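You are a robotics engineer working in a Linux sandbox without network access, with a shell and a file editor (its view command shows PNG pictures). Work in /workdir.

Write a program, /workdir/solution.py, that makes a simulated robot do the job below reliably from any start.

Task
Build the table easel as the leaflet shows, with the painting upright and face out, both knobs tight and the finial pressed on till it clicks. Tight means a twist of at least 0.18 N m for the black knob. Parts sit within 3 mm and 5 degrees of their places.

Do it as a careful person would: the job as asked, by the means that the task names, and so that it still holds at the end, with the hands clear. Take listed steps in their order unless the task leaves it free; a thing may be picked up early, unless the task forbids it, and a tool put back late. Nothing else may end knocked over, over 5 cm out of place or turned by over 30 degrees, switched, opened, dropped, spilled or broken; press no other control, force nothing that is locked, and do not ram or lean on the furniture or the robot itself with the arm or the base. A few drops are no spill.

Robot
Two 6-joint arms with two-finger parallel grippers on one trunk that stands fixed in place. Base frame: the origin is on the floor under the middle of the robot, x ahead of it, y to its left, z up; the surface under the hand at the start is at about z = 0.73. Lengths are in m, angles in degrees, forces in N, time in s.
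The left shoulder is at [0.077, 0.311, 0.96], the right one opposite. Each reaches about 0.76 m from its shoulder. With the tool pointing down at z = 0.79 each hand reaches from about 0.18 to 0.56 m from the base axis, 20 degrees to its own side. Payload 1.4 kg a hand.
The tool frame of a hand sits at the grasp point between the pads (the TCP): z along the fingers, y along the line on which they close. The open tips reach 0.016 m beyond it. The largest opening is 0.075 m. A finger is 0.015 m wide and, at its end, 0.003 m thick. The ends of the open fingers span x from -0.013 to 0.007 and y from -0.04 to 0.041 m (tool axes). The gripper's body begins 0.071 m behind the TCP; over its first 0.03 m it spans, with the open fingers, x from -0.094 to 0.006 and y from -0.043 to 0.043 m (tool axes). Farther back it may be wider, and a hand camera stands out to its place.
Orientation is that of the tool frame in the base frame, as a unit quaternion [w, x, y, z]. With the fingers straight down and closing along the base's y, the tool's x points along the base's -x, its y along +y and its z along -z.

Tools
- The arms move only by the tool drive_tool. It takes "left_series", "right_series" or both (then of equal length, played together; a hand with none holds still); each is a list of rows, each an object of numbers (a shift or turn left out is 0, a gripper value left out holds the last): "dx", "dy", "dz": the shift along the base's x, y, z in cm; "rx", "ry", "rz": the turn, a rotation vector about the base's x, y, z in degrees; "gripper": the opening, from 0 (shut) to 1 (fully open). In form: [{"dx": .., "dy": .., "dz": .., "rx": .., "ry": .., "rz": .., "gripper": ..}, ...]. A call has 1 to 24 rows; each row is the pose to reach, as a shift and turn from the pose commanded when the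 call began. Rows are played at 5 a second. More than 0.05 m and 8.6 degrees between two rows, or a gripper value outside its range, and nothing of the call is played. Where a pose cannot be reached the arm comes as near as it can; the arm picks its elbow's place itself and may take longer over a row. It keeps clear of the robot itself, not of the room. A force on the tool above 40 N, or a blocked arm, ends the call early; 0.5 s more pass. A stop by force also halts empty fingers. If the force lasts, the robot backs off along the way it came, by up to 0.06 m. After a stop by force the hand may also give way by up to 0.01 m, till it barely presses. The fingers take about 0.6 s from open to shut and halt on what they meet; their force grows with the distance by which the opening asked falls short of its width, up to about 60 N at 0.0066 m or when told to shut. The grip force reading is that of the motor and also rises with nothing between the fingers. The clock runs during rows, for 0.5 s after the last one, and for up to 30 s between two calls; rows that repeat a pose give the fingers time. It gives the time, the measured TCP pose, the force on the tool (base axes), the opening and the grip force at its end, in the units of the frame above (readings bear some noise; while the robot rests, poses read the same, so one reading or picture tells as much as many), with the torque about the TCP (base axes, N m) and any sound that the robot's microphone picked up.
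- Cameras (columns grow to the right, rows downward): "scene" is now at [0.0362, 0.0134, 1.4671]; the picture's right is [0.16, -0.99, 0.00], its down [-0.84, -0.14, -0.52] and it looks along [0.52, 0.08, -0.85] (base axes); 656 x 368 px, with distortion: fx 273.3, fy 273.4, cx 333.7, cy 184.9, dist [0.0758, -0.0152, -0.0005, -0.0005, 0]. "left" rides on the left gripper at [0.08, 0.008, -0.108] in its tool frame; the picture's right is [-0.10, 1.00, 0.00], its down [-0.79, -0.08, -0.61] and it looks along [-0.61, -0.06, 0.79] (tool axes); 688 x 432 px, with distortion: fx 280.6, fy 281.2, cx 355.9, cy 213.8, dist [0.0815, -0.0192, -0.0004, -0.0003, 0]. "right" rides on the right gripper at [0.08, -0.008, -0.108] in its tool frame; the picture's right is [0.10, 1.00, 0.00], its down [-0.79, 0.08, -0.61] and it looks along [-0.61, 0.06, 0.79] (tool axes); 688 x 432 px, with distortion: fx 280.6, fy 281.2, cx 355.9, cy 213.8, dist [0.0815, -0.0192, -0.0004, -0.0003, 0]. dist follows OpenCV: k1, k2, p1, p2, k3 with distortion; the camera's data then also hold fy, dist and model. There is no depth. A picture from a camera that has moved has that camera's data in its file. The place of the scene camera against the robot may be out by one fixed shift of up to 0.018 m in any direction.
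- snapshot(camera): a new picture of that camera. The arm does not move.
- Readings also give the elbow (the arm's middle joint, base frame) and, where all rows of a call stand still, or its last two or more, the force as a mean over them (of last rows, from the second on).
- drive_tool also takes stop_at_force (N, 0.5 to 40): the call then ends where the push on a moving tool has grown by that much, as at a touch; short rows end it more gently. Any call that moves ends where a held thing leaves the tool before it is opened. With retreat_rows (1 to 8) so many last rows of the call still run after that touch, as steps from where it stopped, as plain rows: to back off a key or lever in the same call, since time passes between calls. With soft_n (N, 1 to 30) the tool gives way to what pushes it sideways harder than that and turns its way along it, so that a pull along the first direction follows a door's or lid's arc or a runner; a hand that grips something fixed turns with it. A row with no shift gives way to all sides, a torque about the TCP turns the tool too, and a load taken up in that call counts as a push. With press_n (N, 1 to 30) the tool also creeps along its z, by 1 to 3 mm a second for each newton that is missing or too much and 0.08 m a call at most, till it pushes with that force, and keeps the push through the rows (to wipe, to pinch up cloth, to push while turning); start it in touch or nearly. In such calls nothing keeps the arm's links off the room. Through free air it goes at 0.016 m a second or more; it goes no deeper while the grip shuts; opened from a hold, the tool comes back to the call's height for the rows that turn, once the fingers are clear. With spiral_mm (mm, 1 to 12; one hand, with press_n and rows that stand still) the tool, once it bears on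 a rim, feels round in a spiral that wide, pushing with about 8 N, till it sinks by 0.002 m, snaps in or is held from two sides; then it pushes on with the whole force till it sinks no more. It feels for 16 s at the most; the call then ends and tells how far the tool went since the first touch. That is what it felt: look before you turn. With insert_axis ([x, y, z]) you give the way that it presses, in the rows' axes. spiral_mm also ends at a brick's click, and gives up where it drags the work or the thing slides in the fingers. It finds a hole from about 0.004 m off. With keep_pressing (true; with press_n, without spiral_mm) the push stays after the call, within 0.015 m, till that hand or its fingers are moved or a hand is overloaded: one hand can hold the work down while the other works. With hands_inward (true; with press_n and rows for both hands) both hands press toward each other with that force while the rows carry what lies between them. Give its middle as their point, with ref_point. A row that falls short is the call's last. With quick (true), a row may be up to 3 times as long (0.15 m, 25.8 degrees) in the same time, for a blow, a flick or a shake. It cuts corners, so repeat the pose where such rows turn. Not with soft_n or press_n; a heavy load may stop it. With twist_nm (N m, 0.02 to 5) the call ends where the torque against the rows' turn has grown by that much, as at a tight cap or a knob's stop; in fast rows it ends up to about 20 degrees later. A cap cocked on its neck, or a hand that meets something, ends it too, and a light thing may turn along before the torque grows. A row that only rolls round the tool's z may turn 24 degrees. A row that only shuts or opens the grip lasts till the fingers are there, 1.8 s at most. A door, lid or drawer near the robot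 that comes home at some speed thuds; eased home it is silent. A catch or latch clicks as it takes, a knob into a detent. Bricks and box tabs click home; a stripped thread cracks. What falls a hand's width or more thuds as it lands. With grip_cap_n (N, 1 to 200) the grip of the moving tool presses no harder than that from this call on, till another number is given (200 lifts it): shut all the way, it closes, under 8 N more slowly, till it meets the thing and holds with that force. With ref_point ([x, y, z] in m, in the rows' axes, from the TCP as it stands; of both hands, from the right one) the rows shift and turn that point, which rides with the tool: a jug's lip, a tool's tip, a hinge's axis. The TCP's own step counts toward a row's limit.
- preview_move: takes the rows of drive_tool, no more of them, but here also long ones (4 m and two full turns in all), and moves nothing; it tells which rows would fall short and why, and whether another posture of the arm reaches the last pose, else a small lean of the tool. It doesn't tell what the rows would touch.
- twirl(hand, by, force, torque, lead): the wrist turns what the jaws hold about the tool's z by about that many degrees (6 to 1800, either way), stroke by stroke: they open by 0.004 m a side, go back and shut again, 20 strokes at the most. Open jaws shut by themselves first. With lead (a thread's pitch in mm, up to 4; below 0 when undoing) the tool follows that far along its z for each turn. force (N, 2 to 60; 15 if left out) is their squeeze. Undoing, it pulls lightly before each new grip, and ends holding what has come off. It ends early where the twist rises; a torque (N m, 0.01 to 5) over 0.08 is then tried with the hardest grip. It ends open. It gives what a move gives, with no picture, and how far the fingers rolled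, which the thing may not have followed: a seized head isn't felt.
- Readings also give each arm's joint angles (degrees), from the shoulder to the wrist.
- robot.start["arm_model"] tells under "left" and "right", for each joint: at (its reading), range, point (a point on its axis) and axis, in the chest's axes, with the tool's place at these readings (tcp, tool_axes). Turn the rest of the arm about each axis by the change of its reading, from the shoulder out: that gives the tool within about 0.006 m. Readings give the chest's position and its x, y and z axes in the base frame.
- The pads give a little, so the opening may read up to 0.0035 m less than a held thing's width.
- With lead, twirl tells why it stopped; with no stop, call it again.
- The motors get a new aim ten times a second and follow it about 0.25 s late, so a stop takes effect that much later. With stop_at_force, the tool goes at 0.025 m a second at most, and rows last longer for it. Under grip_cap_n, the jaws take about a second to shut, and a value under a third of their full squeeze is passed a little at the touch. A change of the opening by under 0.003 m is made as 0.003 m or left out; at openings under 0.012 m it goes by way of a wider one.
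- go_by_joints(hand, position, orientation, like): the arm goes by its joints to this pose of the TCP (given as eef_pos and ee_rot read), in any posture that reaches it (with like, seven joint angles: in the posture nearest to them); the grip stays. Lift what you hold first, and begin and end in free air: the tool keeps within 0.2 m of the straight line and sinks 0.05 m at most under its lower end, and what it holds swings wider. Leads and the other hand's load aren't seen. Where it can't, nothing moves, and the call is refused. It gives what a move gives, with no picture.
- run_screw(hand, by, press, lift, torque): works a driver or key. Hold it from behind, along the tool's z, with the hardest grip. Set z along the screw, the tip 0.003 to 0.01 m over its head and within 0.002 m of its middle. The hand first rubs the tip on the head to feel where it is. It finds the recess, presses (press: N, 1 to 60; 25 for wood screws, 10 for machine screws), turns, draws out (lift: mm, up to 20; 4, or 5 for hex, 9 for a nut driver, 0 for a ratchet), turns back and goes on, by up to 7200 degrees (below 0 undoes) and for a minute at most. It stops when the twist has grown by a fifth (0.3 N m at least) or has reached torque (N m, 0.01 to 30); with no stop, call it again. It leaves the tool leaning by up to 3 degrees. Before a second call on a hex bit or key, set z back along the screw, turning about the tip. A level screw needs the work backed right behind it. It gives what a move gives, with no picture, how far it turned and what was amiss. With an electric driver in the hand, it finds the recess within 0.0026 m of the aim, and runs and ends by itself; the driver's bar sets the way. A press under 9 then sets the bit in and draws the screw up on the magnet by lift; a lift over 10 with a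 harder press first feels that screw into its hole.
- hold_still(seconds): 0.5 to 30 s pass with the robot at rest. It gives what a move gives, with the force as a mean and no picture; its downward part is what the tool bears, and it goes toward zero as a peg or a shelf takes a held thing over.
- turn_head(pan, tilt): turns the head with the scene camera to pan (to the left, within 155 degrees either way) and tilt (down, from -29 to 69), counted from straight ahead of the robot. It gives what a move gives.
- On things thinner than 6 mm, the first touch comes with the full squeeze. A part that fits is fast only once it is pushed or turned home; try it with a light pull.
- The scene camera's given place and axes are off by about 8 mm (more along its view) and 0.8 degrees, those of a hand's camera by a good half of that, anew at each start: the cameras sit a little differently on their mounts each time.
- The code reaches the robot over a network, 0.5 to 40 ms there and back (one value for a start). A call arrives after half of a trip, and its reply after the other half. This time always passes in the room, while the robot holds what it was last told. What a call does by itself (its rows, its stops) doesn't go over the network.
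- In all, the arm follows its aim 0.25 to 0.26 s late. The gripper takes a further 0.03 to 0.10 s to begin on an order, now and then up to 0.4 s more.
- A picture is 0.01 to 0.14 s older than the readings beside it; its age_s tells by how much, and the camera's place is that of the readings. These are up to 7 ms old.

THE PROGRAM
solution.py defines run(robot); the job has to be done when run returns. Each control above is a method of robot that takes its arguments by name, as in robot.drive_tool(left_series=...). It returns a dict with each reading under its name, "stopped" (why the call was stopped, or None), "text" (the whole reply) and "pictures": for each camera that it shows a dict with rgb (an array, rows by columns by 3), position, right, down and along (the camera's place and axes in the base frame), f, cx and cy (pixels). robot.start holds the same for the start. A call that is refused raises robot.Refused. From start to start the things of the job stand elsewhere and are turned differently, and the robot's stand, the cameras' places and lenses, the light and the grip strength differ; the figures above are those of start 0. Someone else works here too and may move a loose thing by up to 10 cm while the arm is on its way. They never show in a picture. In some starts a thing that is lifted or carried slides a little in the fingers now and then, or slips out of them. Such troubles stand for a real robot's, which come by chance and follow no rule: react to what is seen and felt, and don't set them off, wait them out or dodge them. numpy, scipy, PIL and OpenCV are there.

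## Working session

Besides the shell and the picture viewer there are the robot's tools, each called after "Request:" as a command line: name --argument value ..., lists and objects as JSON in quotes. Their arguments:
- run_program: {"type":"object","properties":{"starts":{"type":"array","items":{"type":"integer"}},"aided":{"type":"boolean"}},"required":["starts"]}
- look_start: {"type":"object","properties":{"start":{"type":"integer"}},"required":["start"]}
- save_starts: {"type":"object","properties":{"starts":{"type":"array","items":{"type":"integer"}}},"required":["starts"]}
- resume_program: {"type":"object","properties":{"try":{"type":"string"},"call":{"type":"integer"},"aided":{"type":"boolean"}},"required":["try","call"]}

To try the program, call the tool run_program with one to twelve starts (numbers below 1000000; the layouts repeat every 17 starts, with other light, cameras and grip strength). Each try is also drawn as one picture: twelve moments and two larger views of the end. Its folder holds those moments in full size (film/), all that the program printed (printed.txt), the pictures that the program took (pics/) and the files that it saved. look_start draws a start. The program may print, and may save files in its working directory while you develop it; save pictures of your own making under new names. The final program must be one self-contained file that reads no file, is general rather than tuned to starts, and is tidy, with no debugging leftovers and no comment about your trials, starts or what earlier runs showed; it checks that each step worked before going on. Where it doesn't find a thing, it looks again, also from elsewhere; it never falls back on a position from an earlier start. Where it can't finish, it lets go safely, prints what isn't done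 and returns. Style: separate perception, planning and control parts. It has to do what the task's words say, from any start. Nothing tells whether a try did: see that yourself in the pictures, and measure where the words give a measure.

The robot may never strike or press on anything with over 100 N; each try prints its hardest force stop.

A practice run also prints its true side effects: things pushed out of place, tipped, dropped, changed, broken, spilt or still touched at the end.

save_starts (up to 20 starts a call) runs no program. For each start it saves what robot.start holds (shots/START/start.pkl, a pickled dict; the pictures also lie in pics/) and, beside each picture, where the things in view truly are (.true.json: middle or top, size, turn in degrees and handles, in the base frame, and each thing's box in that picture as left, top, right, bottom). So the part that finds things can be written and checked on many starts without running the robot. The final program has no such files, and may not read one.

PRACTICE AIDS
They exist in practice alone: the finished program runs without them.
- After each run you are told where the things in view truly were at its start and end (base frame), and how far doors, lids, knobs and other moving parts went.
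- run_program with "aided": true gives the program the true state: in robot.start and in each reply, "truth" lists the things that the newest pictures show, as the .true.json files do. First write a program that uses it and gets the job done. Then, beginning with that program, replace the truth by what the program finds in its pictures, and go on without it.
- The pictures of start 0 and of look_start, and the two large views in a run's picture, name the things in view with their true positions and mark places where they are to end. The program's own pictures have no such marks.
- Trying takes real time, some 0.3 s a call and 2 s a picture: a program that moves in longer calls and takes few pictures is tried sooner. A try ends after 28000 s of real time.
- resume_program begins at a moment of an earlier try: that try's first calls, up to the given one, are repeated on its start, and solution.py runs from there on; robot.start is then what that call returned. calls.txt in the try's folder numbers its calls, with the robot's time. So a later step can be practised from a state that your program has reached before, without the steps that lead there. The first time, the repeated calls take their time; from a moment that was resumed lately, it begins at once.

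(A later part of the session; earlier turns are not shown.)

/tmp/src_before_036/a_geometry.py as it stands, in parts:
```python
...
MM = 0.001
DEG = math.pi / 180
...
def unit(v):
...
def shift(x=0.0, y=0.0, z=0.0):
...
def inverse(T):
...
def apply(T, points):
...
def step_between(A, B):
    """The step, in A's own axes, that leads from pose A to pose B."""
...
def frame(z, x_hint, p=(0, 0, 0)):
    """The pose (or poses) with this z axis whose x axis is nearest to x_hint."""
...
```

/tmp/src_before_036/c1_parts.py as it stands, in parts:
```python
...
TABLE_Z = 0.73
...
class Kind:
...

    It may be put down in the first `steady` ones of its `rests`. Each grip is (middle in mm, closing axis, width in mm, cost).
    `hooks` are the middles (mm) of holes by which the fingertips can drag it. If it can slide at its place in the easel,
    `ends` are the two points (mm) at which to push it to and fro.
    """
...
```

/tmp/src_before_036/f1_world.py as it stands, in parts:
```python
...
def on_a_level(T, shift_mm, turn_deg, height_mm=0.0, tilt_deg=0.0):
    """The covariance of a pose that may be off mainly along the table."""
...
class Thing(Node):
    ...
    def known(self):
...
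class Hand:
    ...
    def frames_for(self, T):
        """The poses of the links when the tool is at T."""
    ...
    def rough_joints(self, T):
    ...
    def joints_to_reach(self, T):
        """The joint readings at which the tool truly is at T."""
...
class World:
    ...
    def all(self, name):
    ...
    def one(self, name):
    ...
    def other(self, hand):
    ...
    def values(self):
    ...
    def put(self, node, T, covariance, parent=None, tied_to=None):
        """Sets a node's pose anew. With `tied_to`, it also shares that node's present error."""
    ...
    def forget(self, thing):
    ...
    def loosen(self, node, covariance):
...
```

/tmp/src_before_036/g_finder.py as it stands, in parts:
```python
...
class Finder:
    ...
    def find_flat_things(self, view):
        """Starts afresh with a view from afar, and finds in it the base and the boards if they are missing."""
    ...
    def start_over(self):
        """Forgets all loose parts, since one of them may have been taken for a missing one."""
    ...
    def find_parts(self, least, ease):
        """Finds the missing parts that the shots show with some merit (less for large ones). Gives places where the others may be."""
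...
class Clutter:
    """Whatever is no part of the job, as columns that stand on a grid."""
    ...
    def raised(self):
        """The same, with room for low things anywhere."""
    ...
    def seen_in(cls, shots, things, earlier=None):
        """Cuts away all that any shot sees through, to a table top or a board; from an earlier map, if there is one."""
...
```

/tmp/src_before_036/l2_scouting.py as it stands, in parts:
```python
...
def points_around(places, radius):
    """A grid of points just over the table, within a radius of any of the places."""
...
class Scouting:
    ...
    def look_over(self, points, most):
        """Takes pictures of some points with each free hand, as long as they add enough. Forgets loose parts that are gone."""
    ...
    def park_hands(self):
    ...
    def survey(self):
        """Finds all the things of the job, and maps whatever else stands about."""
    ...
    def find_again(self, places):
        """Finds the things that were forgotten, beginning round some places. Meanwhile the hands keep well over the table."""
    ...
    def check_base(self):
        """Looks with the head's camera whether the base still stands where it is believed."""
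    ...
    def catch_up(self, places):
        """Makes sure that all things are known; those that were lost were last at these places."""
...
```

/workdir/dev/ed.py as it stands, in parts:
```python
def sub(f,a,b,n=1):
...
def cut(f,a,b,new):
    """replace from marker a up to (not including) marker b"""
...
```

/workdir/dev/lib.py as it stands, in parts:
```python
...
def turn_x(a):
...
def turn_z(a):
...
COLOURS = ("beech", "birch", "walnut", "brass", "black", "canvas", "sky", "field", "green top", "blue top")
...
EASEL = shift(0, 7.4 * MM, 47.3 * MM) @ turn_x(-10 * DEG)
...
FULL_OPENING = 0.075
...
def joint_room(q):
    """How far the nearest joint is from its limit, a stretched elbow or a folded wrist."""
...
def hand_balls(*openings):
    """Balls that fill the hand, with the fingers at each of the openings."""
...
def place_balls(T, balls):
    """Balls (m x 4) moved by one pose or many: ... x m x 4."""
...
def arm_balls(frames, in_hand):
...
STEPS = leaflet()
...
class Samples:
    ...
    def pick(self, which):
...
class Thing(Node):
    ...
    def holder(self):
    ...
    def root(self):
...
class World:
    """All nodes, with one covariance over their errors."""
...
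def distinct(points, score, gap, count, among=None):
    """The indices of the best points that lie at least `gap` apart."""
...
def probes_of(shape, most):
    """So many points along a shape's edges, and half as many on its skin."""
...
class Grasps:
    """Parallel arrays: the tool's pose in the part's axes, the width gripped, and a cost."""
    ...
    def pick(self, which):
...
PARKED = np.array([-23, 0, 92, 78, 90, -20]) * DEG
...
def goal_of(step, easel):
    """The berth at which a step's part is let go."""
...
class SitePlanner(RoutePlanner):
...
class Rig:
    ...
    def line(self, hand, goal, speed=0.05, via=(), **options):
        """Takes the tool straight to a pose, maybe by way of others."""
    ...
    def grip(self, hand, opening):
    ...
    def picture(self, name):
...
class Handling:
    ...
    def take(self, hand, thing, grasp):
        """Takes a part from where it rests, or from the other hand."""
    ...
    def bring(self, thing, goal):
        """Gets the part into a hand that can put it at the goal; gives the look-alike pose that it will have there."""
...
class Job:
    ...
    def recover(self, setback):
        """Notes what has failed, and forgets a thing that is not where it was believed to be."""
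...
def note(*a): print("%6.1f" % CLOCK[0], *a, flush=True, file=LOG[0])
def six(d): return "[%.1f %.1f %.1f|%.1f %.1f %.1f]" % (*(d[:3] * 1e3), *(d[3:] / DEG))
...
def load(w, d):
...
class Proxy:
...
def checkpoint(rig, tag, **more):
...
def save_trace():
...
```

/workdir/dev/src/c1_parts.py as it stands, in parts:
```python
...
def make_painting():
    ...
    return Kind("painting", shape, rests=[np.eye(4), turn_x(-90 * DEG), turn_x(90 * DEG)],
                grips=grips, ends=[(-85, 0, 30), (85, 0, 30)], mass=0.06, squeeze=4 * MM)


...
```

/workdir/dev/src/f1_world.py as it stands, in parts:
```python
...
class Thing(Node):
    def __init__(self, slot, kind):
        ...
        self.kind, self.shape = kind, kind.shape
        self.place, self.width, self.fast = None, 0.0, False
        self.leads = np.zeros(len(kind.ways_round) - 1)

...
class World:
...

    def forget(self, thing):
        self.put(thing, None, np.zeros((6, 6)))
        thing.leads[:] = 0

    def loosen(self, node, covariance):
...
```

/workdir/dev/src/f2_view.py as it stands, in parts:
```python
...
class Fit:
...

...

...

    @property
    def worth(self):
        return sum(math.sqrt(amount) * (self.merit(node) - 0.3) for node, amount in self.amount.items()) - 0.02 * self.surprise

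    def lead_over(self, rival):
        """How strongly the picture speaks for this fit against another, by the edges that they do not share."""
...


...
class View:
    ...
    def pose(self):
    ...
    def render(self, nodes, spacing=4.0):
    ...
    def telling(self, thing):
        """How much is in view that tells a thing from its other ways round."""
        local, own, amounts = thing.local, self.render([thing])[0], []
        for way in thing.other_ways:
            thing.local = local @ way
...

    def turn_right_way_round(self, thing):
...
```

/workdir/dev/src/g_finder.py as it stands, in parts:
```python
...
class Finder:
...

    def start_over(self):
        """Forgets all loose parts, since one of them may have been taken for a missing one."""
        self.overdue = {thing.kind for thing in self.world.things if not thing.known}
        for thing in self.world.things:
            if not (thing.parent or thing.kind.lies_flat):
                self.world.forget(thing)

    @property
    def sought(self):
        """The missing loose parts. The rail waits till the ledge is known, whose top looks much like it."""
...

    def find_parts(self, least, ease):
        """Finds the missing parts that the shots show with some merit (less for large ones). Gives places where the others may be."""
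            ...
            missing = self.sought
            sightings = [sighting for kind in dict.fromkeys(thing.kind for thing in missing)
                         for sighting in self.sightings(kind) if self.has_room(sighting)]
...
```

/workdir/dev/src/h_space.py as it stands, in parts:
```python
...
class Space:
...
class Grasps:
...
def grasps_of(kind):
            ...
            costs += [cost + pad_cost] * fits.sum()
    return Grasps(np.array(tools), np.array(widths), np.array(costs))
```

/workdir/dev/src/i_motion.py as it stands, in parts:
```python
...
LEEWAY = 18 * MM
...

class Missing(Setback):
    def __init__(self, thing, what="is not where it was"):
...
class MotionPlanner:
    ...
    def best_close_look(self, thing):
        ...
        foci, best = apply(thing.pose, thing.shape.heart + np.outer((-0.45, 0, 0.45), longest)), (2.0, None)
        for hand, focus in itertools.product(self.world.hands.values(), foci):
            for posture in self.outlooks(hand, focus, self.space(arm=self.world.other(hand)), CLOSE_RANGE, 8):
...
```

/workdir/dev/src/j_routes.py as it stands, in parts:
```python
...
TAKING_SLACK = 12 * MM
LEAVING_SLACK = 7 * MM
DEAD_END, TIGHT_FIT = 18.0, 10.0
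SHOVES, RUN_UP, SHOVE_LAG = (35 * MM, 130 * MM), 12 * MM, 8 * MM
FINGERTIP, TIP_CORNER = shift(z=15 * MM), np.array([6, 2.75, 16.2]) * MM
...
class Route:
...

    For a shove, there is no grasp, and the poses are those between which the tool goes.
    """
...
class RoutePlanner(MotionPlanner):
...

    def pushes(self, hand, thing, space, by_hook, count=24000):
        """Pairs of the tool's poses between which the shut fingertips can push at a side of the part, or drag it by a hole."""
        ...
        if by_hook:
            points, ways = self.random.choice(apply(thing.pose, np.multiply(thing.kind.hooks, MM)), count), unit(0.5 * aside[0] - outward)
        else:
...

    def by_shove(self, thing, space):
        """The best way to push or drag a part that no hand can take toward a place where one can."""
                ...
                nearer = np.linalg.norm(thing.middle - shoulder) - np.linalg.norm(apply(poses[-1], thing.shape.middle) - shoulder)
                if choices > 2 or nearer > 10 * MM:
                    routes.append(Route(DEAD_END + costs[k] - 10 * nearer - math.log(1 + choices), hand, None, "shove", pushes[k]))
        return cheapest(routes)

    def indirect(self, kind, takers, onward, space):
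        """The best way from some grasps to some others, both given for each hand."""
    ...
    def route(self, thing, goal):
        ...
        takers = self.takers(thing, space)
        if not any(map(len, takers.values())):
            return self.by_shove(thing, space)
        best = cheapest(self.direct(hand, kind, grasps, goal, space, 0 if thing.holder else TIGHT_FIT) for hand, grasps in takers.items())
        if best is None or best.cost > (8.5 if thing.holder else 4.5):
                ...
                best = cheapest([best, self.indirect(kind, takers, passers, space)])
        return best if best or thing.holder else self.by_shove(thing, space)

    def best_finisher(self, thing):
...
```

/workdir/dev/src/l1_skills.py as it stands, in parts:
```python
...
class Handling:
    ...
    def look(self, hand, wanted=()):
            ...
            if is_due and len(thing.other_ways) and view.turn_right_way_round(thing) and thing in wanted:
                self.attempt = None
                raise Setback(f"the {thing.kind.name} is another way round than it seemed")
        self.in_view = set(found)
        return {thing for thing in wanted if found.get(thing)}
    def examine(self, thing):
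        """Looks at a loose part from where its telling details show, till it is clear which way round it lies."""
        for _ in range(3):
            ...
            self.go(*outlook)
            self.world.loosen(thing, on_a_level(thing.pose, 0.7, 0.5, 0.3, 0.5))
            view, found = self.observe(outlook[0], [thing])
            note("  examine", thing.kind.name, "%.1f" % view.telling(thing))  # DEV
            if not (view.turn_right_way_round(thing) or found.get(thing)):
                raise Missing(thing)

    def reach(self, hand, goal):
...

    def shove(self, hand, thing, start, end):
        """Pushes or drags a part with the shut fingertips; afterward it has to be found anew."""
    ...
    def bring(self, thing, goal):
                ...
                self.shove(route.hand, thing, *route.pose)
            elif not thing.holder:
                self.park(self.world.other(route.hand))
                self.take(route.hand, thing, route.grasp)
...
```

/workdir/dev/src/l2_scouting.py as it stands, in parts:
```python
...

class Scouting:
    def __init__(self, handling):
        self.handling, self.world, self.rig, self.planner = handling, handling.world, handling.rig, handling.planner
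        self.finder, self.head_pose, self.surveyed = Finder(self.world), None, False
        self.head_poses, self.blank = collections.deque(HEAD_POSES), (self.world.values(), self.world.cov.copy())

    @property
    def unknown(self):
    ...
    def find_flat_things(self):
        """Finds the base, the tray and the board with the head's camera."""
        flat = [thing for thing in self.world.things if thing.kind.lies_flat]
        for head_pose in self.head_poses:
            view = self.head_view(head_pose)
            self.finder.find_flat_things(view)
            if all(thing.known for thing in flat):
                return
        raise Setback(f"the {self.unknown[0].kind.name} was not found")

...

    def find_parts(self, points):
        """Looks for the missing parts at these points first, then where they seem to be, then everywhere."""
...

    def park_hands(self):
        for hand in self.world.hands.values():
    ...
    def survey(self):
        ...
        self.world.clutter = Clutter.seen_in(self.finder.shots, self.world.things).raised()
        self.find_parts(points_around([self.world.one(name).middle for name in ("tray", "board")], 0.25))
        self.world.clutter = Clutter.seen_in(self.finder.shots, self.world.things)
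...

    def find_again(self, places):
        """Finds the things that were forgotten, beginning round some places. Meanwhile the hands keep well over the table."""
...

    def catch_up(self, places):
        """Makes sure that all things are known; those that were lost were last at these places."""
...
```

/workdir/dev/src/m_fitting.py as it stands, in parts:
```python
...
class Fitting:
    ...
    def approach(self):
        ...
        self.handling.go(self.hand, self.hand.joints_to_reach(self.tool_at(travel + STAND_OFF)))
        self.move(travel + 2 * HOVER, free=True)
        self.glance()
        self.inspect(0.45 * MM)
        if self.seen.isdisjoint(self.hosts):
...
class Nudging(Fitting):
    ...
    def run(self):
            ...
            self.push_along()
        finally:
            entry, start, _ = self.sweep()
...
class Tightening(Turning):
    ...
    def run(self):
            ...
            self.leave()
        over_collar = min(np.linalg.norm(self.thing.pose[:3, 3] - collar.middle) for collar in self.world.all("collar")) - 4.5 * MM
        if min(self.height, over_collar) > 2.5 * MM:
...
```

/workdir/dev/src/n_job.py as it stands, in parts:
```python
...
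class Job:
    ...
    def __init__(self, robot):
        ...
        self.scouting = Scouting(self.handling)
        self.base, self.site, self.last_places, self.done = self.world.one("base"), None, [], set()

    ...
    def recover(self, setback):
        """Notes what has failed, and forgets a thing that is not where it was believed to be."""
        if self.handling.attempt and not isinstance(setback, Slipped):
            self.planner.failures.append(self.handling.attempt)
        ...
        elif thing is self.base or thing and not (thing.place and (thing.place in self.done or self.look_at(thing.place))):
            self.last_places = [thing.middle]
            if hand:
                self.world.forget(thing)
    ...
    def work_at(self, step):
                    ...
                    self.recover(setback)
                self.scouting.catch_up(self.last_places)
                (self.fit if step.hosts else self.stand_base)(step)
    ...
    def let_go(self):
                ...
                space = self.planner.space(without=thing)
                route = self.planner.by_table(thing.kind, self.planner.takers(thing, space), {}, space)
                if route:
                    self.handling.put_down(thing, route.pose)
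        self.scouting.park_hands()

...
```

View /workdir/runs/027_start22/film.png

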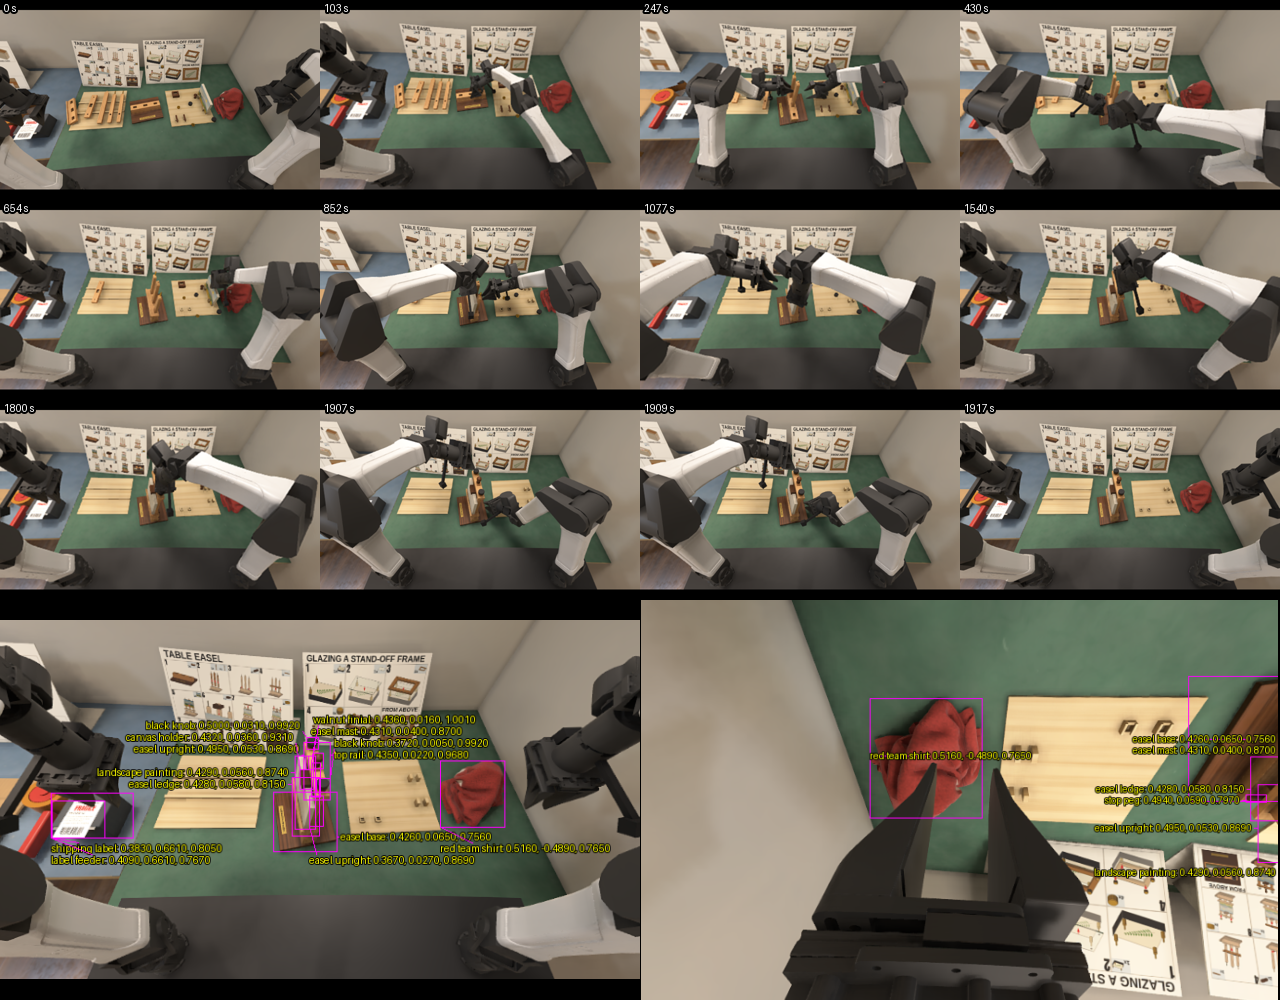

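```bash
cd /workdir/dev; grep -n "^def frame" -A12 src/a_geometry.py; cat > e1.py <<'E'
from ed import *
# hidden parts
sub('f1_world.py','''        self.place, self.width, self.fast = None, 0.0, False
''','''        self.place, self.width, self.fast, self.last_middle = None, 0.0, False, None
''')
sub('f1_world.py','''    def forget(self, thing):
''','''    def forget(self, thing):
        if thing.known:
            thing.last_middle = thing.middle
''')
cut('g_finder.py','''    @property
    def sought(self):''','''            sightings = [sighting for kind''','''    def find_parts(self, parts, least, ease):
        """Finds those of some parts that the shots show with some merit (less for large ones). Gives places where the others may be.

        The rail waits till the ledge is known, whose top looks much like it.
        """
        while True:
            missing = [thing for thing in parts if not thing.known and (thing.kind.name != "rail" or self.world.one("ledge").known)]
''')
cut('g_finder.py','''    def start_over(self):''','''    def find_parts(self''','''    def start_over(self):
        """Forgets all loose parts, since one of them may have been taken for a missing one; gives them."""
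        self.overdue = {thing.kind for thing in self.world.things if not thing.known}
        loose = [thing for thing in self.world.things if not (thing.parent or thing.kind.lies_flat)]
        for thing in loose:
            self.world.forget(thing)
        return loose

''')
cut('l2_scouting.py','''    def find_parts(self, points):''','''    def park_hands''','''    def find_parts(self, needed, points):
        """Looks for some parts at these points first, then where they seem to be, then everywhere."""
        everywhere, sought = points_around([self.world.origin.pose[:3, 3]], 1.0), needed
        for count in range(7):
            self.look_over(points, 3 if count else 5)
            if count == 4:
                sought = self.finder.start_over()
            places = self.finder.find_parts(sought, 0.56 if count else 0.62, 0.02 * min(count, 2))
            if not unknown(needed):
                return
            points = points_around(places, 0.04) if places and count != 2 else everywhere
        self.head_poses.rotate(-1)
        raise Setback(f"the {unknown(needed)[0].kind.name} was not found")

''')
sub('l2_scouting.py','''    @property
    def unknown(self):
        return [thing for thing in self.world.things if not thing.known]

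''','')
sub('l2_scouting.py','''class Scouting:
''','''def unknown(things):
    return [thing for thing in things if not thing.known]


class Scouting:
''')
sub('l2_scouting.py','''        flat = [thing for thing in self.world.things if thing.kind.lies_flat]
        for head_pose''','''        for head_pose''')
sub('l2_scouting.py','''            if all(thing.known for thing in flat):
                return
        raise Setback(f"the {self.unknown[0].kind.name} was not found")''','''            if not unknown(self.flat):
                return
        raise Setback(f"the {unknown(self.flat)[0].kind.name} was not found")''')
sub('l2_scouting.py','''(self.world.values(), self.world.cov.copy())
''','''(self.world.values(), self.world.cov.copy())
        self.flat = [thing for thing in self.world.things if thing.kind.lies_flat]
''')
sub('l2_scouting.py','''        self.find_parts(points_around([self.world.one''','''        self.find_parts(unknown(self.world.things), points_around([self.world.one''')
cut('l2_scouting.py','''    def find_again(self, places):''','''        finally:''','''    def find_again(self, parts):
        """Finds the flat things and some parts that were forgotten. Meanwhile the hands keep well over the table."""
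        clutter, self.world.clutter = self.world.clutter, self.world.clutter.raised()
        try:
            self.find_flat_things()
            if parts:
                self.find_parts(parts, points_around([thing.last_middle for thing in parts], 0.11))
            clutter = Clutter.seen_in(self.finder.shots, self.world.things, clutter)
''')
cut('l2_scouting.py','''    def catch_up(self, places):''',None,'''    def catch_up(self, kind):
        """Makes sure that the easel and the parts of one kind are known. Other parts can wait, for they may lie under one of these."""
        lost = [thing for thing in unknown(self.world.all(kind.name)) if not (thing.place or kind.lies_flat)]
        if not self.surveyed:
            self.survey()
        elif lost or unknown(self.flat):
            self.park_hands()
            self.find_again(lost)
        else:
            self.check_base()
''')
sub('n_job.py','''        self.base, self.site, self.last_places, self.done = self.world.one("base"), None, [], set()''','''        self.base, self.site, self.done = self.world.one("base"), None, set()''')
sub('n_job.py','''            self.last_places = [thing.middle]
''','')
sub('n_job.py','self.scouting.catch_up(self.last_places)','self.scouting.catch_up(step.kind)')
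sub('m_fitting.py','''for collar in self.world.all("collar")) - 4.5 * MM''','''for collar in self.world.all("collar") if collar.known) - 4.5 * MM''')
# last resort
sub('j_routes.py','''    def pushes(self, hand, thing, space, by_hook''','''    def anyhow(self, thing, space, count=4000):
        """A way to let go of a held part just over the bare table, however it is turned."""
        hand, spots = thing.holder, self.random.uniform((0.22, -0.45, TABLE_Z), (0.52, 0.45, TABLE_Z), (count, 3))
        tools = frame(0.6 * self.random.normal(size=(count, 3)) - Z, self.random.normal(size=(count, 3)), spots)
        balls = place_balls(tools, self.body(hand))
        tools[:, 2, 3] += TABLE_Z + 4 * MM - np.min(balls[..., 2] - balls[..., 3], 1)
        tools = tools[joint_room(hand.rough_joints(np.array([tools, shift(z=0.03) @ tools]))).min(0) > 7 * DEG]
        balls = arm_balls(hand.frames_for(tools), self.body(hand))
        poses = tools[(space.clearance(balls, table=False) > LEEWAY) & (space.clearance(balls) > 3 * MM)] @ thing.local
        return cheapest(Route(2 * DEAD_END + apply(T, thing.shape.middle)[2], hand, None, "table", T) for T in poses)

    def scoops(self, hand, thing, T, space, count):
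        """Routes by which the lower finger can slide under an edge of the painting, if it lies at T, and raise that edge."""
        if thing.kind.name != "painting" or abs(T[2, 1]) < 0.5:
            return []
        up, half = np.sign(T[2, 1]) * Y, np.ptp(thing.shape.corners, axis=0) / 2
        inward = self.random.choice(np.array([X, -X, Z, -Z]), count)
        along = np.cross(up, inward) * self.random.choice((-1, 1), (count, 1))
        aside, tilt, depth = self.random.uniform((-0.7, 0, 5 * MM), (0.7, 34 * DEG, 16 * MM), (count, 3)).T[..., None]
        rim, ahead = thing.shape.middle + (aside * along - inward) * half, inward * np.cos(tilt) - up * np.sin(tilt)
        over_pad = (up * np.cos(tilt) + inward * np.sin(tilt)) * SCOOP_OPENING / 2
        tools = np.repeat(T @ frame(ahead, along, rim - up * half + over_pad + (depth - TIP_CORNER[2]) * ahead)[:, None], 5, 1)
        level = unit(inward @ T[:3, :3].T * (1, 1, 0))
        start, rise = -(depth + RUN_UP) * level, 2 * np.abs(inward) @ half[:, None] * (inward - ahead) @ T[:3, :3].T + SHOVE_LAG * level
        tools[..., :3, 3] += np.stack([start + 0.03 * Z, start, SHOVE_LAG / 2 * level, rise, rise + resting(T, thing.kind).clear], 1)
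        room = joint_room(hand.rough_joints(tools)).min(1)
        live = np.flatnonzero((room > 4 * DEG) & (np.abs(np.arcsin(-tools[:, 0, 2, 2]) - 31 * DEG) < 7 * DEG))
        balls = hand_balls(SCOOP_OPENING)
        tip_gap, gap = (space.clearance(arm_balls(hand.frames_for(tools[live]), some)).min(1) for some in (balls, balls[balls[:, 2] < -MM]))
        cost = room_cost(room[live]) + gap_cost(gap) + (np.abs(aside) + 2 * tilt + 15 * MM / depth)[live, 0] + self.dislike(hand, tools[live, 2])
        grasps = Grasps(frame(inward, along, rim + (depth - TIP_CORNER[2]) * inward), np.full(count, 2 * half[1]), np.zeros(count))
        return [Route(cost[k], hand, grasps.pick(live[[k]]), "scoop", tools[live[k], :4]) for k in np.flatnonzero((tip_gap > 0) & (gap > 2 * MM))]

    def pushes(self, hand, thing, space, by_hook''')
sub('j_routes.py','''LEAVING_SLACK = 7 * MM
''','''LEAVING_SLACK = 7 * MM
SCOOP_OPENING = 32 * MM
''')
sub('j_routes.py','''    For a shove, there is no grasp, and the poses are those between which the tool goes.''','''    For a shove or a scoop, the poses are those through which the tool goes.''')
sub('j_routes.py','''                if choices > 2 or nearer > 10 * MM:
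''','''                if thing.kind.name == "painting":
                    is_borne = space.clearance(np.r_[apply(poses[-1], thing.shape.middle)[:2], TABLE_Z + 3 * MM, 0][None], table=False) < 0
                    choices, nearer = len(self.scoops(hand, thing, poses[-1], space, 1500)) * is_borne, -np.linalg.norm(way)
                if choices > 2 or nearer > 10 * MM:
''')
sub('j_routes.py','''        if not any(map(len, takers.values())):
            return self.by_shove(thing, space)
''','''        if not any(map(len, takers.values())):
            return self.last_resort(thing, space)
''')
sub('j_routes.py','''        return best if best or thing.holder else self.by_shove(thing, space)
''','''        return best or self.last_resort(thing, space)
''')
sub('j_routes.py','''    def indirect(self, kind''','''    def last_resort(self, thing, space):
        if thing.holder:
            return self.anyhow(thing, space)
        scoops = [route for hand in self.world.hands.values() for route in self.scoops(hand, thing, thing.pose, space, 12000)]
        return cheapest(scoops) or self.by_shove(thing, space)

    def indirect(self, kind''')
sub('n_job.py','''                route = self.planner.by_table(thing.kind, self.planner.takers(thing, space), {}, space)
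                if route:
                    self.handling.put_down(thing, route.pose)
''','''                route = self.planner.by_table(thing.kind, self.planner.takers(thing, space), {}, space) or self.planner.anyhow(thing, space)
                with contextlib.suppress(Missing):
                    self.handling.put_down(thing, route.pose)
''')
# the skill
sub('l1_skills.py','''        self.world.loosen(thing, on_a_level(thing.pose, 0.7, 0.5, 0.3, 0.5))
        if not self.look(hand, [thing]):
            raise Missing(thing)
        start, end = shift''','''        self.check_on(hand, thing)
        start, end = shift''')
sub('l1_skills.py','''    def shove(self, hand, thing, start, end):''','''    def check_on(self, hand, thing):
        self.world.loosen(thing, on_a_level(thing.pose, 0.7, 0.5, 0.3, 0.5))
        if not self.look(hand, [thing]):
            raise Missing(thing)

    def scoop(self, hand, thing, grasp, tools):
        """Slides the lower finger under an edge of the fallen painting, raises it till it lies along the pads, and takes it."""
        self.attempt, way = (hand, tools[2]), inverse(thing.pose) @ tools[1:]
        self.park(self.world.other(hand))
        self.go(hand, hand.joints_to_reach(tools[0]), SCOOP_OPENING)
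        self.check_on(hand, thing)
        for tool in shift(z=-2 * MM) @ thing.pose @ way:
            self.rig.line(hand, tool, 0.02, free=False)
            note("  scoop", six(step_between(tool, hand.pose))); self.rig.picture(hand.name)  # DEV
        self.stir(thing)
        self.world.put(thing, hand.pose @ inverse(grasp.tool[0]), thing.surprises)
        self.close_on(hand, thing, grasp.tool[0], grasp.width[0])
        self.shake(hand, 3, 4)
        self.rig.line(hand, shift(*resting(thing.pose, thing.kind).clear) @ hand.pose)
        self.look(hand, [thing])

    def shove(self, hand, thing, start, end):''')
sub('l1_skills.py','''            elif not thing.holder:
                self.park(self.world.other(route.hand))''','''            elif route.then == "scoop":
                self.scoop(route.hand, thing, route.grasp, route.pose)
            elif not thing.holder:
                self.park(self.world.other(route.hand))''')
# which way round a held painting is
sub('l1_skills.py','''        """Looks at a loose part from where its telling details show, till it is clear which way round it lies."""''','''        """Looks at a part from where its telling details show, till it is clear which way round it is."""''')
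sub('l1_skills.py','''            if not (view.turn_right_way_round(thing) or found.get(thing)):
                raise Missing(thing)
''','''            if view.turn_right_way_round(thing):
                if thing.holder:
                    raise TurnedRound(thing)
            elif not found.get(thing):
                raise Missing(thing)
''')
sub('l1_skills.py','''                self.attempt = None
                raise Setback(f"the {thing.kind.name} is another way round than it seemed")
''','''                raise TurnedRound(thing)
''')
sub('n_job.py','''        if self.handling.attempt and not isinstance(setback, Slipped):''','''        if self.handling.attempt and not isinstance(setback, (Slipped, TurnedRound)):''')
sub('i_motion.py','''class Missing(Setback):''','''class TurnedRound(Setback):
    def __init__(self, thing):
        super().__init__(f"the {thing.kind.name} is another way round than it seemed")


class Missing(Setback):''')
sub('i_motion.py','''        for hand, focus in itertools.product(self.world.hands.values(), foci):''','''        for hand, focus in itertools.product([hand for hand in self.world.hands.values() if hand is not thing.holder], foci):''')
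sub('f2_view.py','''        local, own, amounts = thing.local, self.render([thing])[0], []
''','''        local, (own, skin), amounts = thing.local, self.render([thing]), []
        if thing.kind.name == "painting":
            return min(np.sum(skin.colour == COLOURS.index(colour)) for colour in ("sky", "field"))
''')
sub('m_fitting.py','''        self.move(travel + 2 * HOVER, free=True)
        self.glance()
''','''        if self.step.kind.name == "painting":
            self.handling.examine(self.thing)
        self.move(travel + 2 * HOVER, free=True)
        self.glance()
''')
sub('c1_parts.py','''                grips=grips, ends=[(-85, 0, 30), (85, 0, 30)]''','''                grips=grips, ends=[(-85, 0, 30), (85, 0, 30)]''')
E
python e1.py; python build.py; cat tools.py | head -40; grep -n "leads painting\|examine painting" ../runs/035_start82/log.txt | head -5; ls ../runs/035_start81/cp*
```

```text
107:def frame(z, x_hint, p=(0, 0, 0)):
108-    """The pose (or poses) with this z axis whose x axis is nearest to x_hint."""
109-    z = unit(z)
110-    y = unit(np.cross(z, x_hint))
111-    T = np.zeros(y.shape[:-1] + (4, 4)) + np.eye(4)
112-    T[..., :3, 0], T[..., :3, 1], T[..., :3, 2], T[..., :3, 3] = np.cross(y, z), y, z, p
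113-    return T
114-
115-
116-def angle_between(a, b):
117-    return math.acos(min(1.0, max(-1.0, float(unit(a) @ unit(b)))))
118-
119-
4043 lines
from lib import *
import pickle,json,time
from sheet import sheet
np.set_printoptions(precision=2,suppress=True,linewidth=170)
U6=np.r_[[1e3]*3,[1/DEG]*3]
NAMES={'easel base':'base','easel upright':'upright','easel mast':'mast','stop peg':'peg','easel ledge':'ledge','landscape painting':'painting','canvas holder':'holder','top rail':'rail','brass collar':'collar','black knob':'knob','walnut finial':'finial','fittings board':'board'}
def read_q(r,h): return joints_for(h,from_quaternion(r[h+'_ee_rot'],r[h+'_eef_pos']))
def truth_pose(t):
    n=NAMES[t['name']];k=KINDS[n];R=turn_z(t['yaw']*DEG)
    if n in('upright','mast','peg'):R=R@turn_x(-90*DEG)
    if n=='holder':R=R@turn_y(math.pi)@turn_z(math.pi)
    if n=='finial':R=R@turn_x(-82*DEG)
    return shift(*t['centre'])@R@shift(*-k.shape.middle)
def draw(view,nodes=None,z=1.0,centre=None,size=None,gam=0.8,marks=None):
    P=view.picture;w=view.world;nodes=nodes or [t for t in w.things if t.known]
    size=size or (int(P.width*z),int(P.height*z));c=np.array([P.width/2,P.height/2]) if centre is None else P.project(apply(inverse(view.pose),centre))
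    s=-z if view.camera is not w.head else z
    M=np.array([[s,0,size[0]/2-s*c[0]],[0,s,size[1]/2-s*c[1]]]);im=cv2.warpAffine((255*(P.rgb[:,:,::-1]/255.)**gam).astype(np.uint8),M,size,flags=cv2.INTER_CUBIC)
    if nodes:
        E,S=view.render(nodes,4/max(1,z/1.5))
        for p,o in zip(E.pixel@M[:,:2].T+M[:,2],E.owner):
            ok=None if marks is None else marks.get(nodes[o])
            cv2.circle(im,tuple((p*16).astype(int)),12,(255,255,0) if ok is None else (0,255,0) if ok else (0,0,255),-1,cv2.LINE_AA,4)
    return im
import glob
NAMES['ribbed parts board']='tray'
def truth_things(s):
    d={}
    for f in sorted(glob.glob(f'/workdir/shots/{s}/pics/*.true.json')):
        for t in json.load(open(f))['things']: d[(t['name'],tuple(t['centre']))]=t
    return list(d.values())
def poses_from_truth(things):
    out=[(NAMES[t['name']],truth_pose(t)) for t in things if t['name'] in NAMES and NAMES[t['name']] not in('tray','board')]
    m=next(T for n,T in out if n=='mast');p=next(T for n,T in out if n=='painting')
    c=apply(m,(0.0185*-1,0,0.1195));out.append(('tray',shift(c[0],c[1],TABLE_Z)@turn_z(heading(m))))
    c=apply(p,(0,-0.1,0));out.append(('board',shift(c[0],c[1],TABLE_Z)@turn_z(heading(p)+math.pi/2)))
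    return out
def truth_world(s):
    w=World();st=pickle.load(open(f'/workdir/shots/{s}/start.pkl','rb'))
    for h in HANDS:
201: 396.2   leads painting [3.1 6.1 3. ]
../runs/035_start81/cp0050.pkl
../runs/035_start81/cp0070.pkl
../runs/035_start81/cp0087.pkl
../runs/035_start81/cp0112.pkl
../runs/035_start81/cp0143.pkl
../runs/035_start81/cp0162.pkl
../runs/035_start81/cp0186.pkl
../runs/035_start81/cp0203.pkl
../runs/035_start81/cp0215.pkl
../runs/035_start81/cp0246.pkl
../runs/035_start81/cp0258.pkl
../runs/035_start81/cp0280.pkl
../runs/035_start81/cp0361.pkl
../runs/035_start81/cp0377.pkl
../runs/035_start81/cp0389.pkl
../runs/035_start81/cp0918.pkl
```

```bash
cd /workdir/dev; cat > sc1.py <<'E'
"""sc1.py RUN: scoop routes for a painting dropped at random on the board"""
from tools import *
import sys,re
from scipy.optimize import linprog
def cp(run,tag):
    n=[int(l.split()[2]) for l in open(f'/workdir/runs/{run}/log.txt') if 'CHECKPOINT' in l and l.strip().split(None,3)[3]==tag][-1]
    return load(World(),pickle.load(open(f'/workdir/runs/{run}/cp{n:04d}.pkl','rb'))['world'])
if __name__=='__main__':
  rng=np.random.default_rng(1)
  for run in sys.argv[1:]:
    w=cp(run,'ledge');P=w.one('painting');m0=P.middle;pl=SitePlanner(w)
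    for h in w.hands.values():h.q=PARKED
    pts=np.concatenate([apply(t.pose,np.r_[t.shape.corners,t.shape.skin,probes_of(t.shape,2000)[0].point.T]) for t in w.things if t is not P and not t.place])
    for k in range(12):
        F=shift(m0[0]+rng.normal()*.025,m0[1]+rng.choice([1,1,1,-1])*rng.uniform(.03,.14),0)@turn_z(rng.normal()*.35)
        l=apply(inverse(F),pts);l=l[(abs(l[:,0])<.085)&(abs(l[:,1])<.055)]
        l=np.r_[l,[(a*.085,b*.055,TABLE_Z) for a in(-1,1) for b in(-1,1)]]
        a,b,c=linprog([0,0,1],A_ub=-np.c_[l[:,:2],np.ones(len(l))],b_ub=-l[:,2],bounds=(None,None)).x
        T=F@frame((-a,-b,1),X,(0,0,c))@shift(z=8*MM)@turn_x(rng.choice([-90,90])*DEG)@shift(*-P.shape.middle)
        P.local=T;t=time.time();sp=pl.space(without=P)
        if sp.clearance(place_balls(T,P.kind.balls),table=False)<-12*MM: print('in clutter');continue
        r=pl.route(P,goal_of(STEPS[7],w.one('base').pose@EASEL))
        print(run,(P.middle-m0)[:2].round(2),'tilt %.0f h %.0f'%(math.hypot(a,b)/DEG,(c-TABLE_Z)*1e3),r and (r.then,round(r.cost,1),r.hand.name),r and r.then=='scoop' and (r.grasp.tool[0,:3,3]*1e3).round(),'%.1fs'%(time.time()-t))
E
python sc1.py 035_start81 035_start82 & python sc1.py 035_start83 033_start60 > /tmp/b.txt; wait; cat /tmp/b.txt
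```

```text
035_start81 [ 0.01 -0.05] tilt 17 h 25 ('scoop', np.float64(2.4), 'right') [-87.   0.  62.] 0.8s
035_start81 [ 0.02 -0.12] tilt 8 h 8 None None 0.8s
035_start81 [0.01 0.11] tilt 6 h 18 ('shove', np.float64(13.7), 'right') False 1.3s
035_start81 [-0.02  0.07] tilt 14 h 27 ('scoop', np.float64(2.9), 'right') [-86.   0.  67.] 0.1s
035_start81 [0.   0.05] tilt 8 h 29 ('scoop', np.float64(2.6), 'right') [-86.   0.  59.] 0.1s
035_start81 [-0.    0.09] tilt 14 h 24 ('scoop', np.float64(2.2), 'right') [-85.   0.  56.] 0.2s
035_start81 [-0.07  0.09] tilt 7 h 13 ('shove', np.float64(13.8), 'right') False 0.9s
035_start81 [0.   0.09] tilt 13 h 23 ('scoop', np.float64(2.5), 'right') [-86.   0.  26.] 0.3s
035_start81 [-0.03  0.1 ] tilt 6 h 14 ('scoop', np.float64(3.8), 'right') [ 3.  0. -9.] 1.0s
035_start81 [0.02 0.08] tilt 8 h 17 ('shove', np.float64(14.7), 'right') False 0.8s
035_start81 [ 0.  -0.1] tilt 12 h 12 ('scoop', np.float64(2.2), 'right') [-86.   0.  54.] 0.5s
035_start81 [-0.02  0.09] tilt 6 h 14 None None 0.9s
035_start82 [-0.01  0.1 ] tilt 14 h 25 ('scoop', np.float64(1.7), 'left') [-7.  0. -2.] 0.3s
035_start82 [-0.02  0.05] tilt 4 h 31 ('scoop', np.float64(3.0), 'right') [-23.   0.  -1.] 0.5s
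035_start82 [-0.03  0.13] tilt 6 h 27 ('scoop', np.float64(3.0), 'right') [-44.   0. 110.] 0.7s
035_start82 [-0.01 -0.1 ] tilt 5 h 9 ('scoop', np.float64(3.2), 'right') [-86.   0.  92.] 0.2s
035_start82 [-0.03 -0.06] tilt 21 h 23 ('scoop', np.float64(2.0), 'right') [ 10.   0. 111.] 0.3s
035_start82 [ 0.02 -0.05] tilt 17 h 25 ('scoop', np.float64(1.7), 'right') [-6.  0. -0.] 0.6s
035_start82 [-0.01 -0.1 ] tilt 6 h 10 ('scoop', np.float64(4.3), 'right') [-94.   0.  75.] 0.5s
035_start82 [0.02 0.12] tilt 16 h 27 ('scoop', np.float64(2.1), 'right') [-86.   0.  52.] 0.5s
035_start82 [-0.01  0.11] tilt 17 h 27 ('shove', np.float64(14.6), 'right') False 1.5s
035_start82 [-0.03  0.12] tilt 16 h 26 ('scoop', np.float64(2.1), 'left') [-42.   0. 112.] 0.4s
035_start82 [ 0.   -0.11] tilt 8 h 8 None None 0.9s
035_start82 [0.01 0.06] tilt 4 h 31 ('scoop', np.float64(2.5), 'right') [-85.   0.  54.] 0.5s
035_start83 [ 0.01 -0.05] tilt 9 h 29 ('scoop', np.float64(2.1), 'right') [-86.   0.  70.] 0.8s
035_start83 [ 0.02 -0.12] tilt 14 h 14 ('scoop', np.float64(3.5), 'right') [-18.   0. 117.] 0.3s
035_start83 [0.01 0.11] tilt 7 h 16 None None 2.0s
035_start83 [-0.02  0.07] tilt 15 h 21 ('scoop', np.float64(2.2), 'left') [-85.   0.  37.] 0.4s
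035_start83 [0.   0.05] tilt 17 h 22 ('scoop', np.float64(2.0), 'left') [-86.   0.  53.] 0.7s
035_start83 [0.   0.09] tilt 13 h 19 ('scoop', np.float64(2.2), 'right') [-85.   0.  58.] 0.4s
035_start83 [-0.07  0.09] tilt 7 h 12 ('scoop', np.float64(3.0), 'right') [-87.   0.  36.] 0.9s
035_start83 [0.01 0.09] tilt 9 h 20 ('scoop', np.float64(2.1), 'right') [-86.   0.  50.] 1.1s
035_start83 [-0.03  0.1 ] tilt 0 h 6 None None 1.5s
035_start83 [0.02 0.08] tilt 0 h 6 None None 1.5s
035_start83 [ 0.  -0.1] tilt 19 h 18 ('scoop', np.float64(3.1), 'right') [-87.   0.  39.] 0.2s
035_start83 [-0.02  0.09] tilt 0 h 6 None None 1.5s
033_start60 [-0.01  0.1 ] tilt 8 h 26 ('scoop', np.float64(2.0), 'right') [ 2.  0. -1.] 0.4s
033_start60 [-0.02  0.05] tilt 2 h 33 ('scoop', np.float64(2.0), 'right') [-87.   0.  54.] 0.4s
033_start60 [-0.03  0.13] tilt 5 h 27 ('shove', np.float64(13.5), 'right') False 1.5s
033_start60 [-0.01 -0.1 ] tilt 6 h 5 ('scoop', np.float64(3.5), 'right') [-93.   0.  70.] 0.3s
033_start60 [-0.03 -0.06] tilt 19 h 21 ('scoop', np.float64(1.7), 'right') [ 14.   0. 112.] 0.5s
033_start60 [ 0.02 -0.05] tilt 17 h 25 ('scoop', np.float64(1.5), 'right') [ 5.  0. -0.] 0.3s
033_start60 [-0.01 -0.1 ] tilt 7 h 7 None None 0.8s
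033_start60 [0.02 0.12] tilt 9 h 29 ('scoop', np.float64(2.1), 'right') [-86.   0.  52.] 0.3s
033_start60 [-0.01  0.11] tilt 8 h 27 ('scoop', np.float64(2.3), 'right') [-85.   0.  57.] 0.2s
033_start60 [-0.03  0.12] tilt 6 h 27 ('shove', np.float64(12.9), 'right') False 0.8s
033_start60 [ 0.   -0.11] tilt 6 h 6 None None 0.6s
033_start60 [0.01 0.06] tilt 2 h 32 ('scoop', np.float64(2.0), 'right') [-86.   0.  56.] 0.3s
```

```bash
cd /workdir/dev; cat > e1.py <<'E'
from ed import *
sub('c1_parts.py','''                grips=grips, ends=[(-85, 0, 30), (85, 0, 30)]''','''                grips=grips, hooks=[(0, -3, 55), (0, 3, 55)], ends=[(-85, 0, 30), (85, 0, 30)]''')
sub('c1_parts.py','''`hooks` are the middles (mm) of holes by which the fingertips can drag it. If it can slide at its place in the easel,
    `ends` are''','''`hooks` are points (mm), in a hole or under a face, by which the fingertips can drag it. If it can slide at its place,
    `ends` are''')
cut('j_routes.py','''    def by_shove(self, thing, space):''','''    def last_resort''','''    def promise_of(self, hand, thing, poses, space):
        """How much a shove through some poses would help a hand to take a part; None if it would not, or if it is blocked.

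        The fallen painting may push small parts aside, but has to stay on a board, for it cannot be scooped off the bare table.
        """
        is_painting, end, shoulder = thing.kind.name == "painting", apply(poses[-1], thing.shape.middle), hand.shoulder.pose[:3, 3]
        if is_painting:
            space = Space([(each.shape, each.pose) for each in self.world.things if each.root.kind.lies_flat], space.clutter)
        gaps = space.clearance(place_balls(shift(z=4 * MM) @ poses, thing.kind.balls), table=False)
        if gaps.min() < min(gaps[0], 0) - 1.5 * MM:
            return None
        if is_painting:
            is_borne = space.clearance(np.array([[*end[:2], TABLE_Z + 3 * MM, 0]]), table=False) < -2 * MM
            choices, nearer = is_borne and len(self.scoops(hand, thing, poses[-1], space, 4000)), -np.linalg.norm(end - thing.middle)
        else:
            choices = np.isfinite(self.rate(hand, thing.kind, sample_of(thing.kind), resting(poses[-1], thing.kind), space)).sum()
            nearer = np.linalg.norm(thing.middle - shoulder) - np.linalg.norm(end - shoulder)
        return 10 * nearer + math.log(1 + choices) if choices > 2 or nearer > 10 * MM else None

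    def by_shove(self, thing, space):
        """The best way to push or drag a part that no hand can take toward a place where one can."""
        routes = []
        for hand, by_hook in itertools.product(self.world.hands.values(), {False, bool(thing.kind.hooks)}):
            pushes = self.pushes(hand, thing, space, by_hook)
            tips, costs = (pushes @ FINGERTIP)[..., :3, 3], self.dislike(hand, pushes[:, 0]) + 2 * pushes[:, 0, 2, 2]
            for k in distinct(tips.reshape(-1, 6), -costs, 15 * MM, 50):
                way = tips[k, 1] - tips[k, 0]
                promise = self.promise_of(hand, thing, shoved(thing, tips[k, 0] + RUN_UP * unit(way), way - SHOVE_LAG * unit(way)), space)
                if promise is not None:
                    routes.append(Route(DEAD_END + costs[k] - promise, hand, None, "shove", pushes[k]))
        return cheapest(routes)

''')
sub('j_routes.py','unit(0.5 * aside[0] - outward)','unit(0.7 * aside[0] - outward)')
sub('h_space.py','''    return Grasps(np.array(tools), np.array(widths), np.array(costs))
''','''    return Grasps(np.array(tools), np.array(widths), np.array(costs))


@functools.cache
def sample_of(kind):
    return grasps_of(kind).variety(300)
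''')
E
python e1.py; python build.py; python sc1.py 035_start81 035_start82 | grep -v scoop & python sc1.py 035_start83 033_start60 > /tmp/b.txt; wait; grep -v scoop /tmp/b.txt
cat > r8.py <<'E'
def drop(job, P, dy, lean):
    H,pl,rig,w=job.handling,job.planner,job.rig,job.world
    if not P.holder:
        space=pl.space(without=P); tk=pl.takers(P,space)
        hand=min((h for h in tk if len(tk[h])),key=lambda h:tk[h].cost[0])
        H.take(hand,P,tk[hand].pick([0]))
    hand=P.holder
    T=shift(0,dy,0.05)@job.home@turn_x(lean*DEG*np.sign(job.home[1,1]))
    H.go(hand,hand.joints_to_reach(shift(z=0.05)@job.home@inverse(P.local)))
    rig.line(hand,T@inverse(P.local))
    w.forget(P);hand.load=0
    rig.grip(hand,FULL_OPENING);rig.line(hand,hand.pose@shift(z=-0.04));note('DROPPED')
def run(robot):
    try:
        job=Job(Proxy(robot));job.world.logged=True
        H,pl,rig,w=job.handling,job.planner,job.rig,job.world
        P=w.one('painting')
        job.scouting.catch_up(P.kind);H.examine(P);job.home=P.pose
        for dy,lean in ((0.04,-12),(0.02,-15),(0.0,12)):
            drop(job,P,dy,lean);setback=None;pl.failures=[]
            for k in range(7):
                try:
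                    if setback: job.recover(setback)
                    job.scouting.catch_up(P.kind);checkpoint(rig,'found')
                    if not P.holder: H.examine(P)
                    H.bring(P,resting(job.home,P.kind))
                    H.go(P.holder,P.holder.joints_to_reach(shift(z=0.05)@job.home@inverse(P.local)));H.examine(P);note('GOT IT',P.leads);rig.picture('scene');H.park(w.other(P.holder));break
                except Setback as s: setback=s;note('SETBACK',s)
            else: break
    except Exception: traceback.print_exc(file=__import__('sys').stdout)
    save_trace()
E
python build.py r8.py
```

```text
4059 lines
035_start81 [ 0.02 -0.12] tilt 8 h 8 None None 1.4s
035_start81 [0.01 0.11] tilt 6 h 18 ('shove', np.float64(12.9), 'right') False 2.2s
035_start81 [-0.07  0.09] tilt 7 h 13 ('shove', np.float64(12.4), 'right') False 2.3s
035_start81 [-0.02  0.09] tilt 6 h 14 None None 1.6s
035_start82 [-0.01  0.11] tilt 17 h 27 ('shove', np.float64(13.1), 'right') False 3.8s
035_start82 [ 0.   -0.11] tilt 8 h 8 None None 1.1s
035_start83 [0.01 0.11] tilt 7 h 16 None None 3.5s
035_start83 [-0.03  0.1 ] tilt 0 h 6 ('shove', np.float64(13.5), 'left') False 5.1s
035_start83 [0.02 0.08] tilt 0 h 6 ('shove', np.float64(14.1), 'left') False 6.5s
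035_start83 [-0.02  0.09] tilt 0 h 6 ('shove', np.float64(13.0), 'right') False 3.5s
033_start60 [-0.03  0.13] tilt 5 h 27 ('shove', np.float64(11.9), 'right') False 3.3s
033_start60 [-0.01 -0.1 ] tilt 7 h 7 None None 0.7s
033_start60 [-0.03  0.12] tilt 6 h 27 ('shove', np.float64(11.2), 'right') False 2.7s
033_start60 [ 0.   -0.11] tilt 6 h 6 None None 0.7s
4059 lines
```

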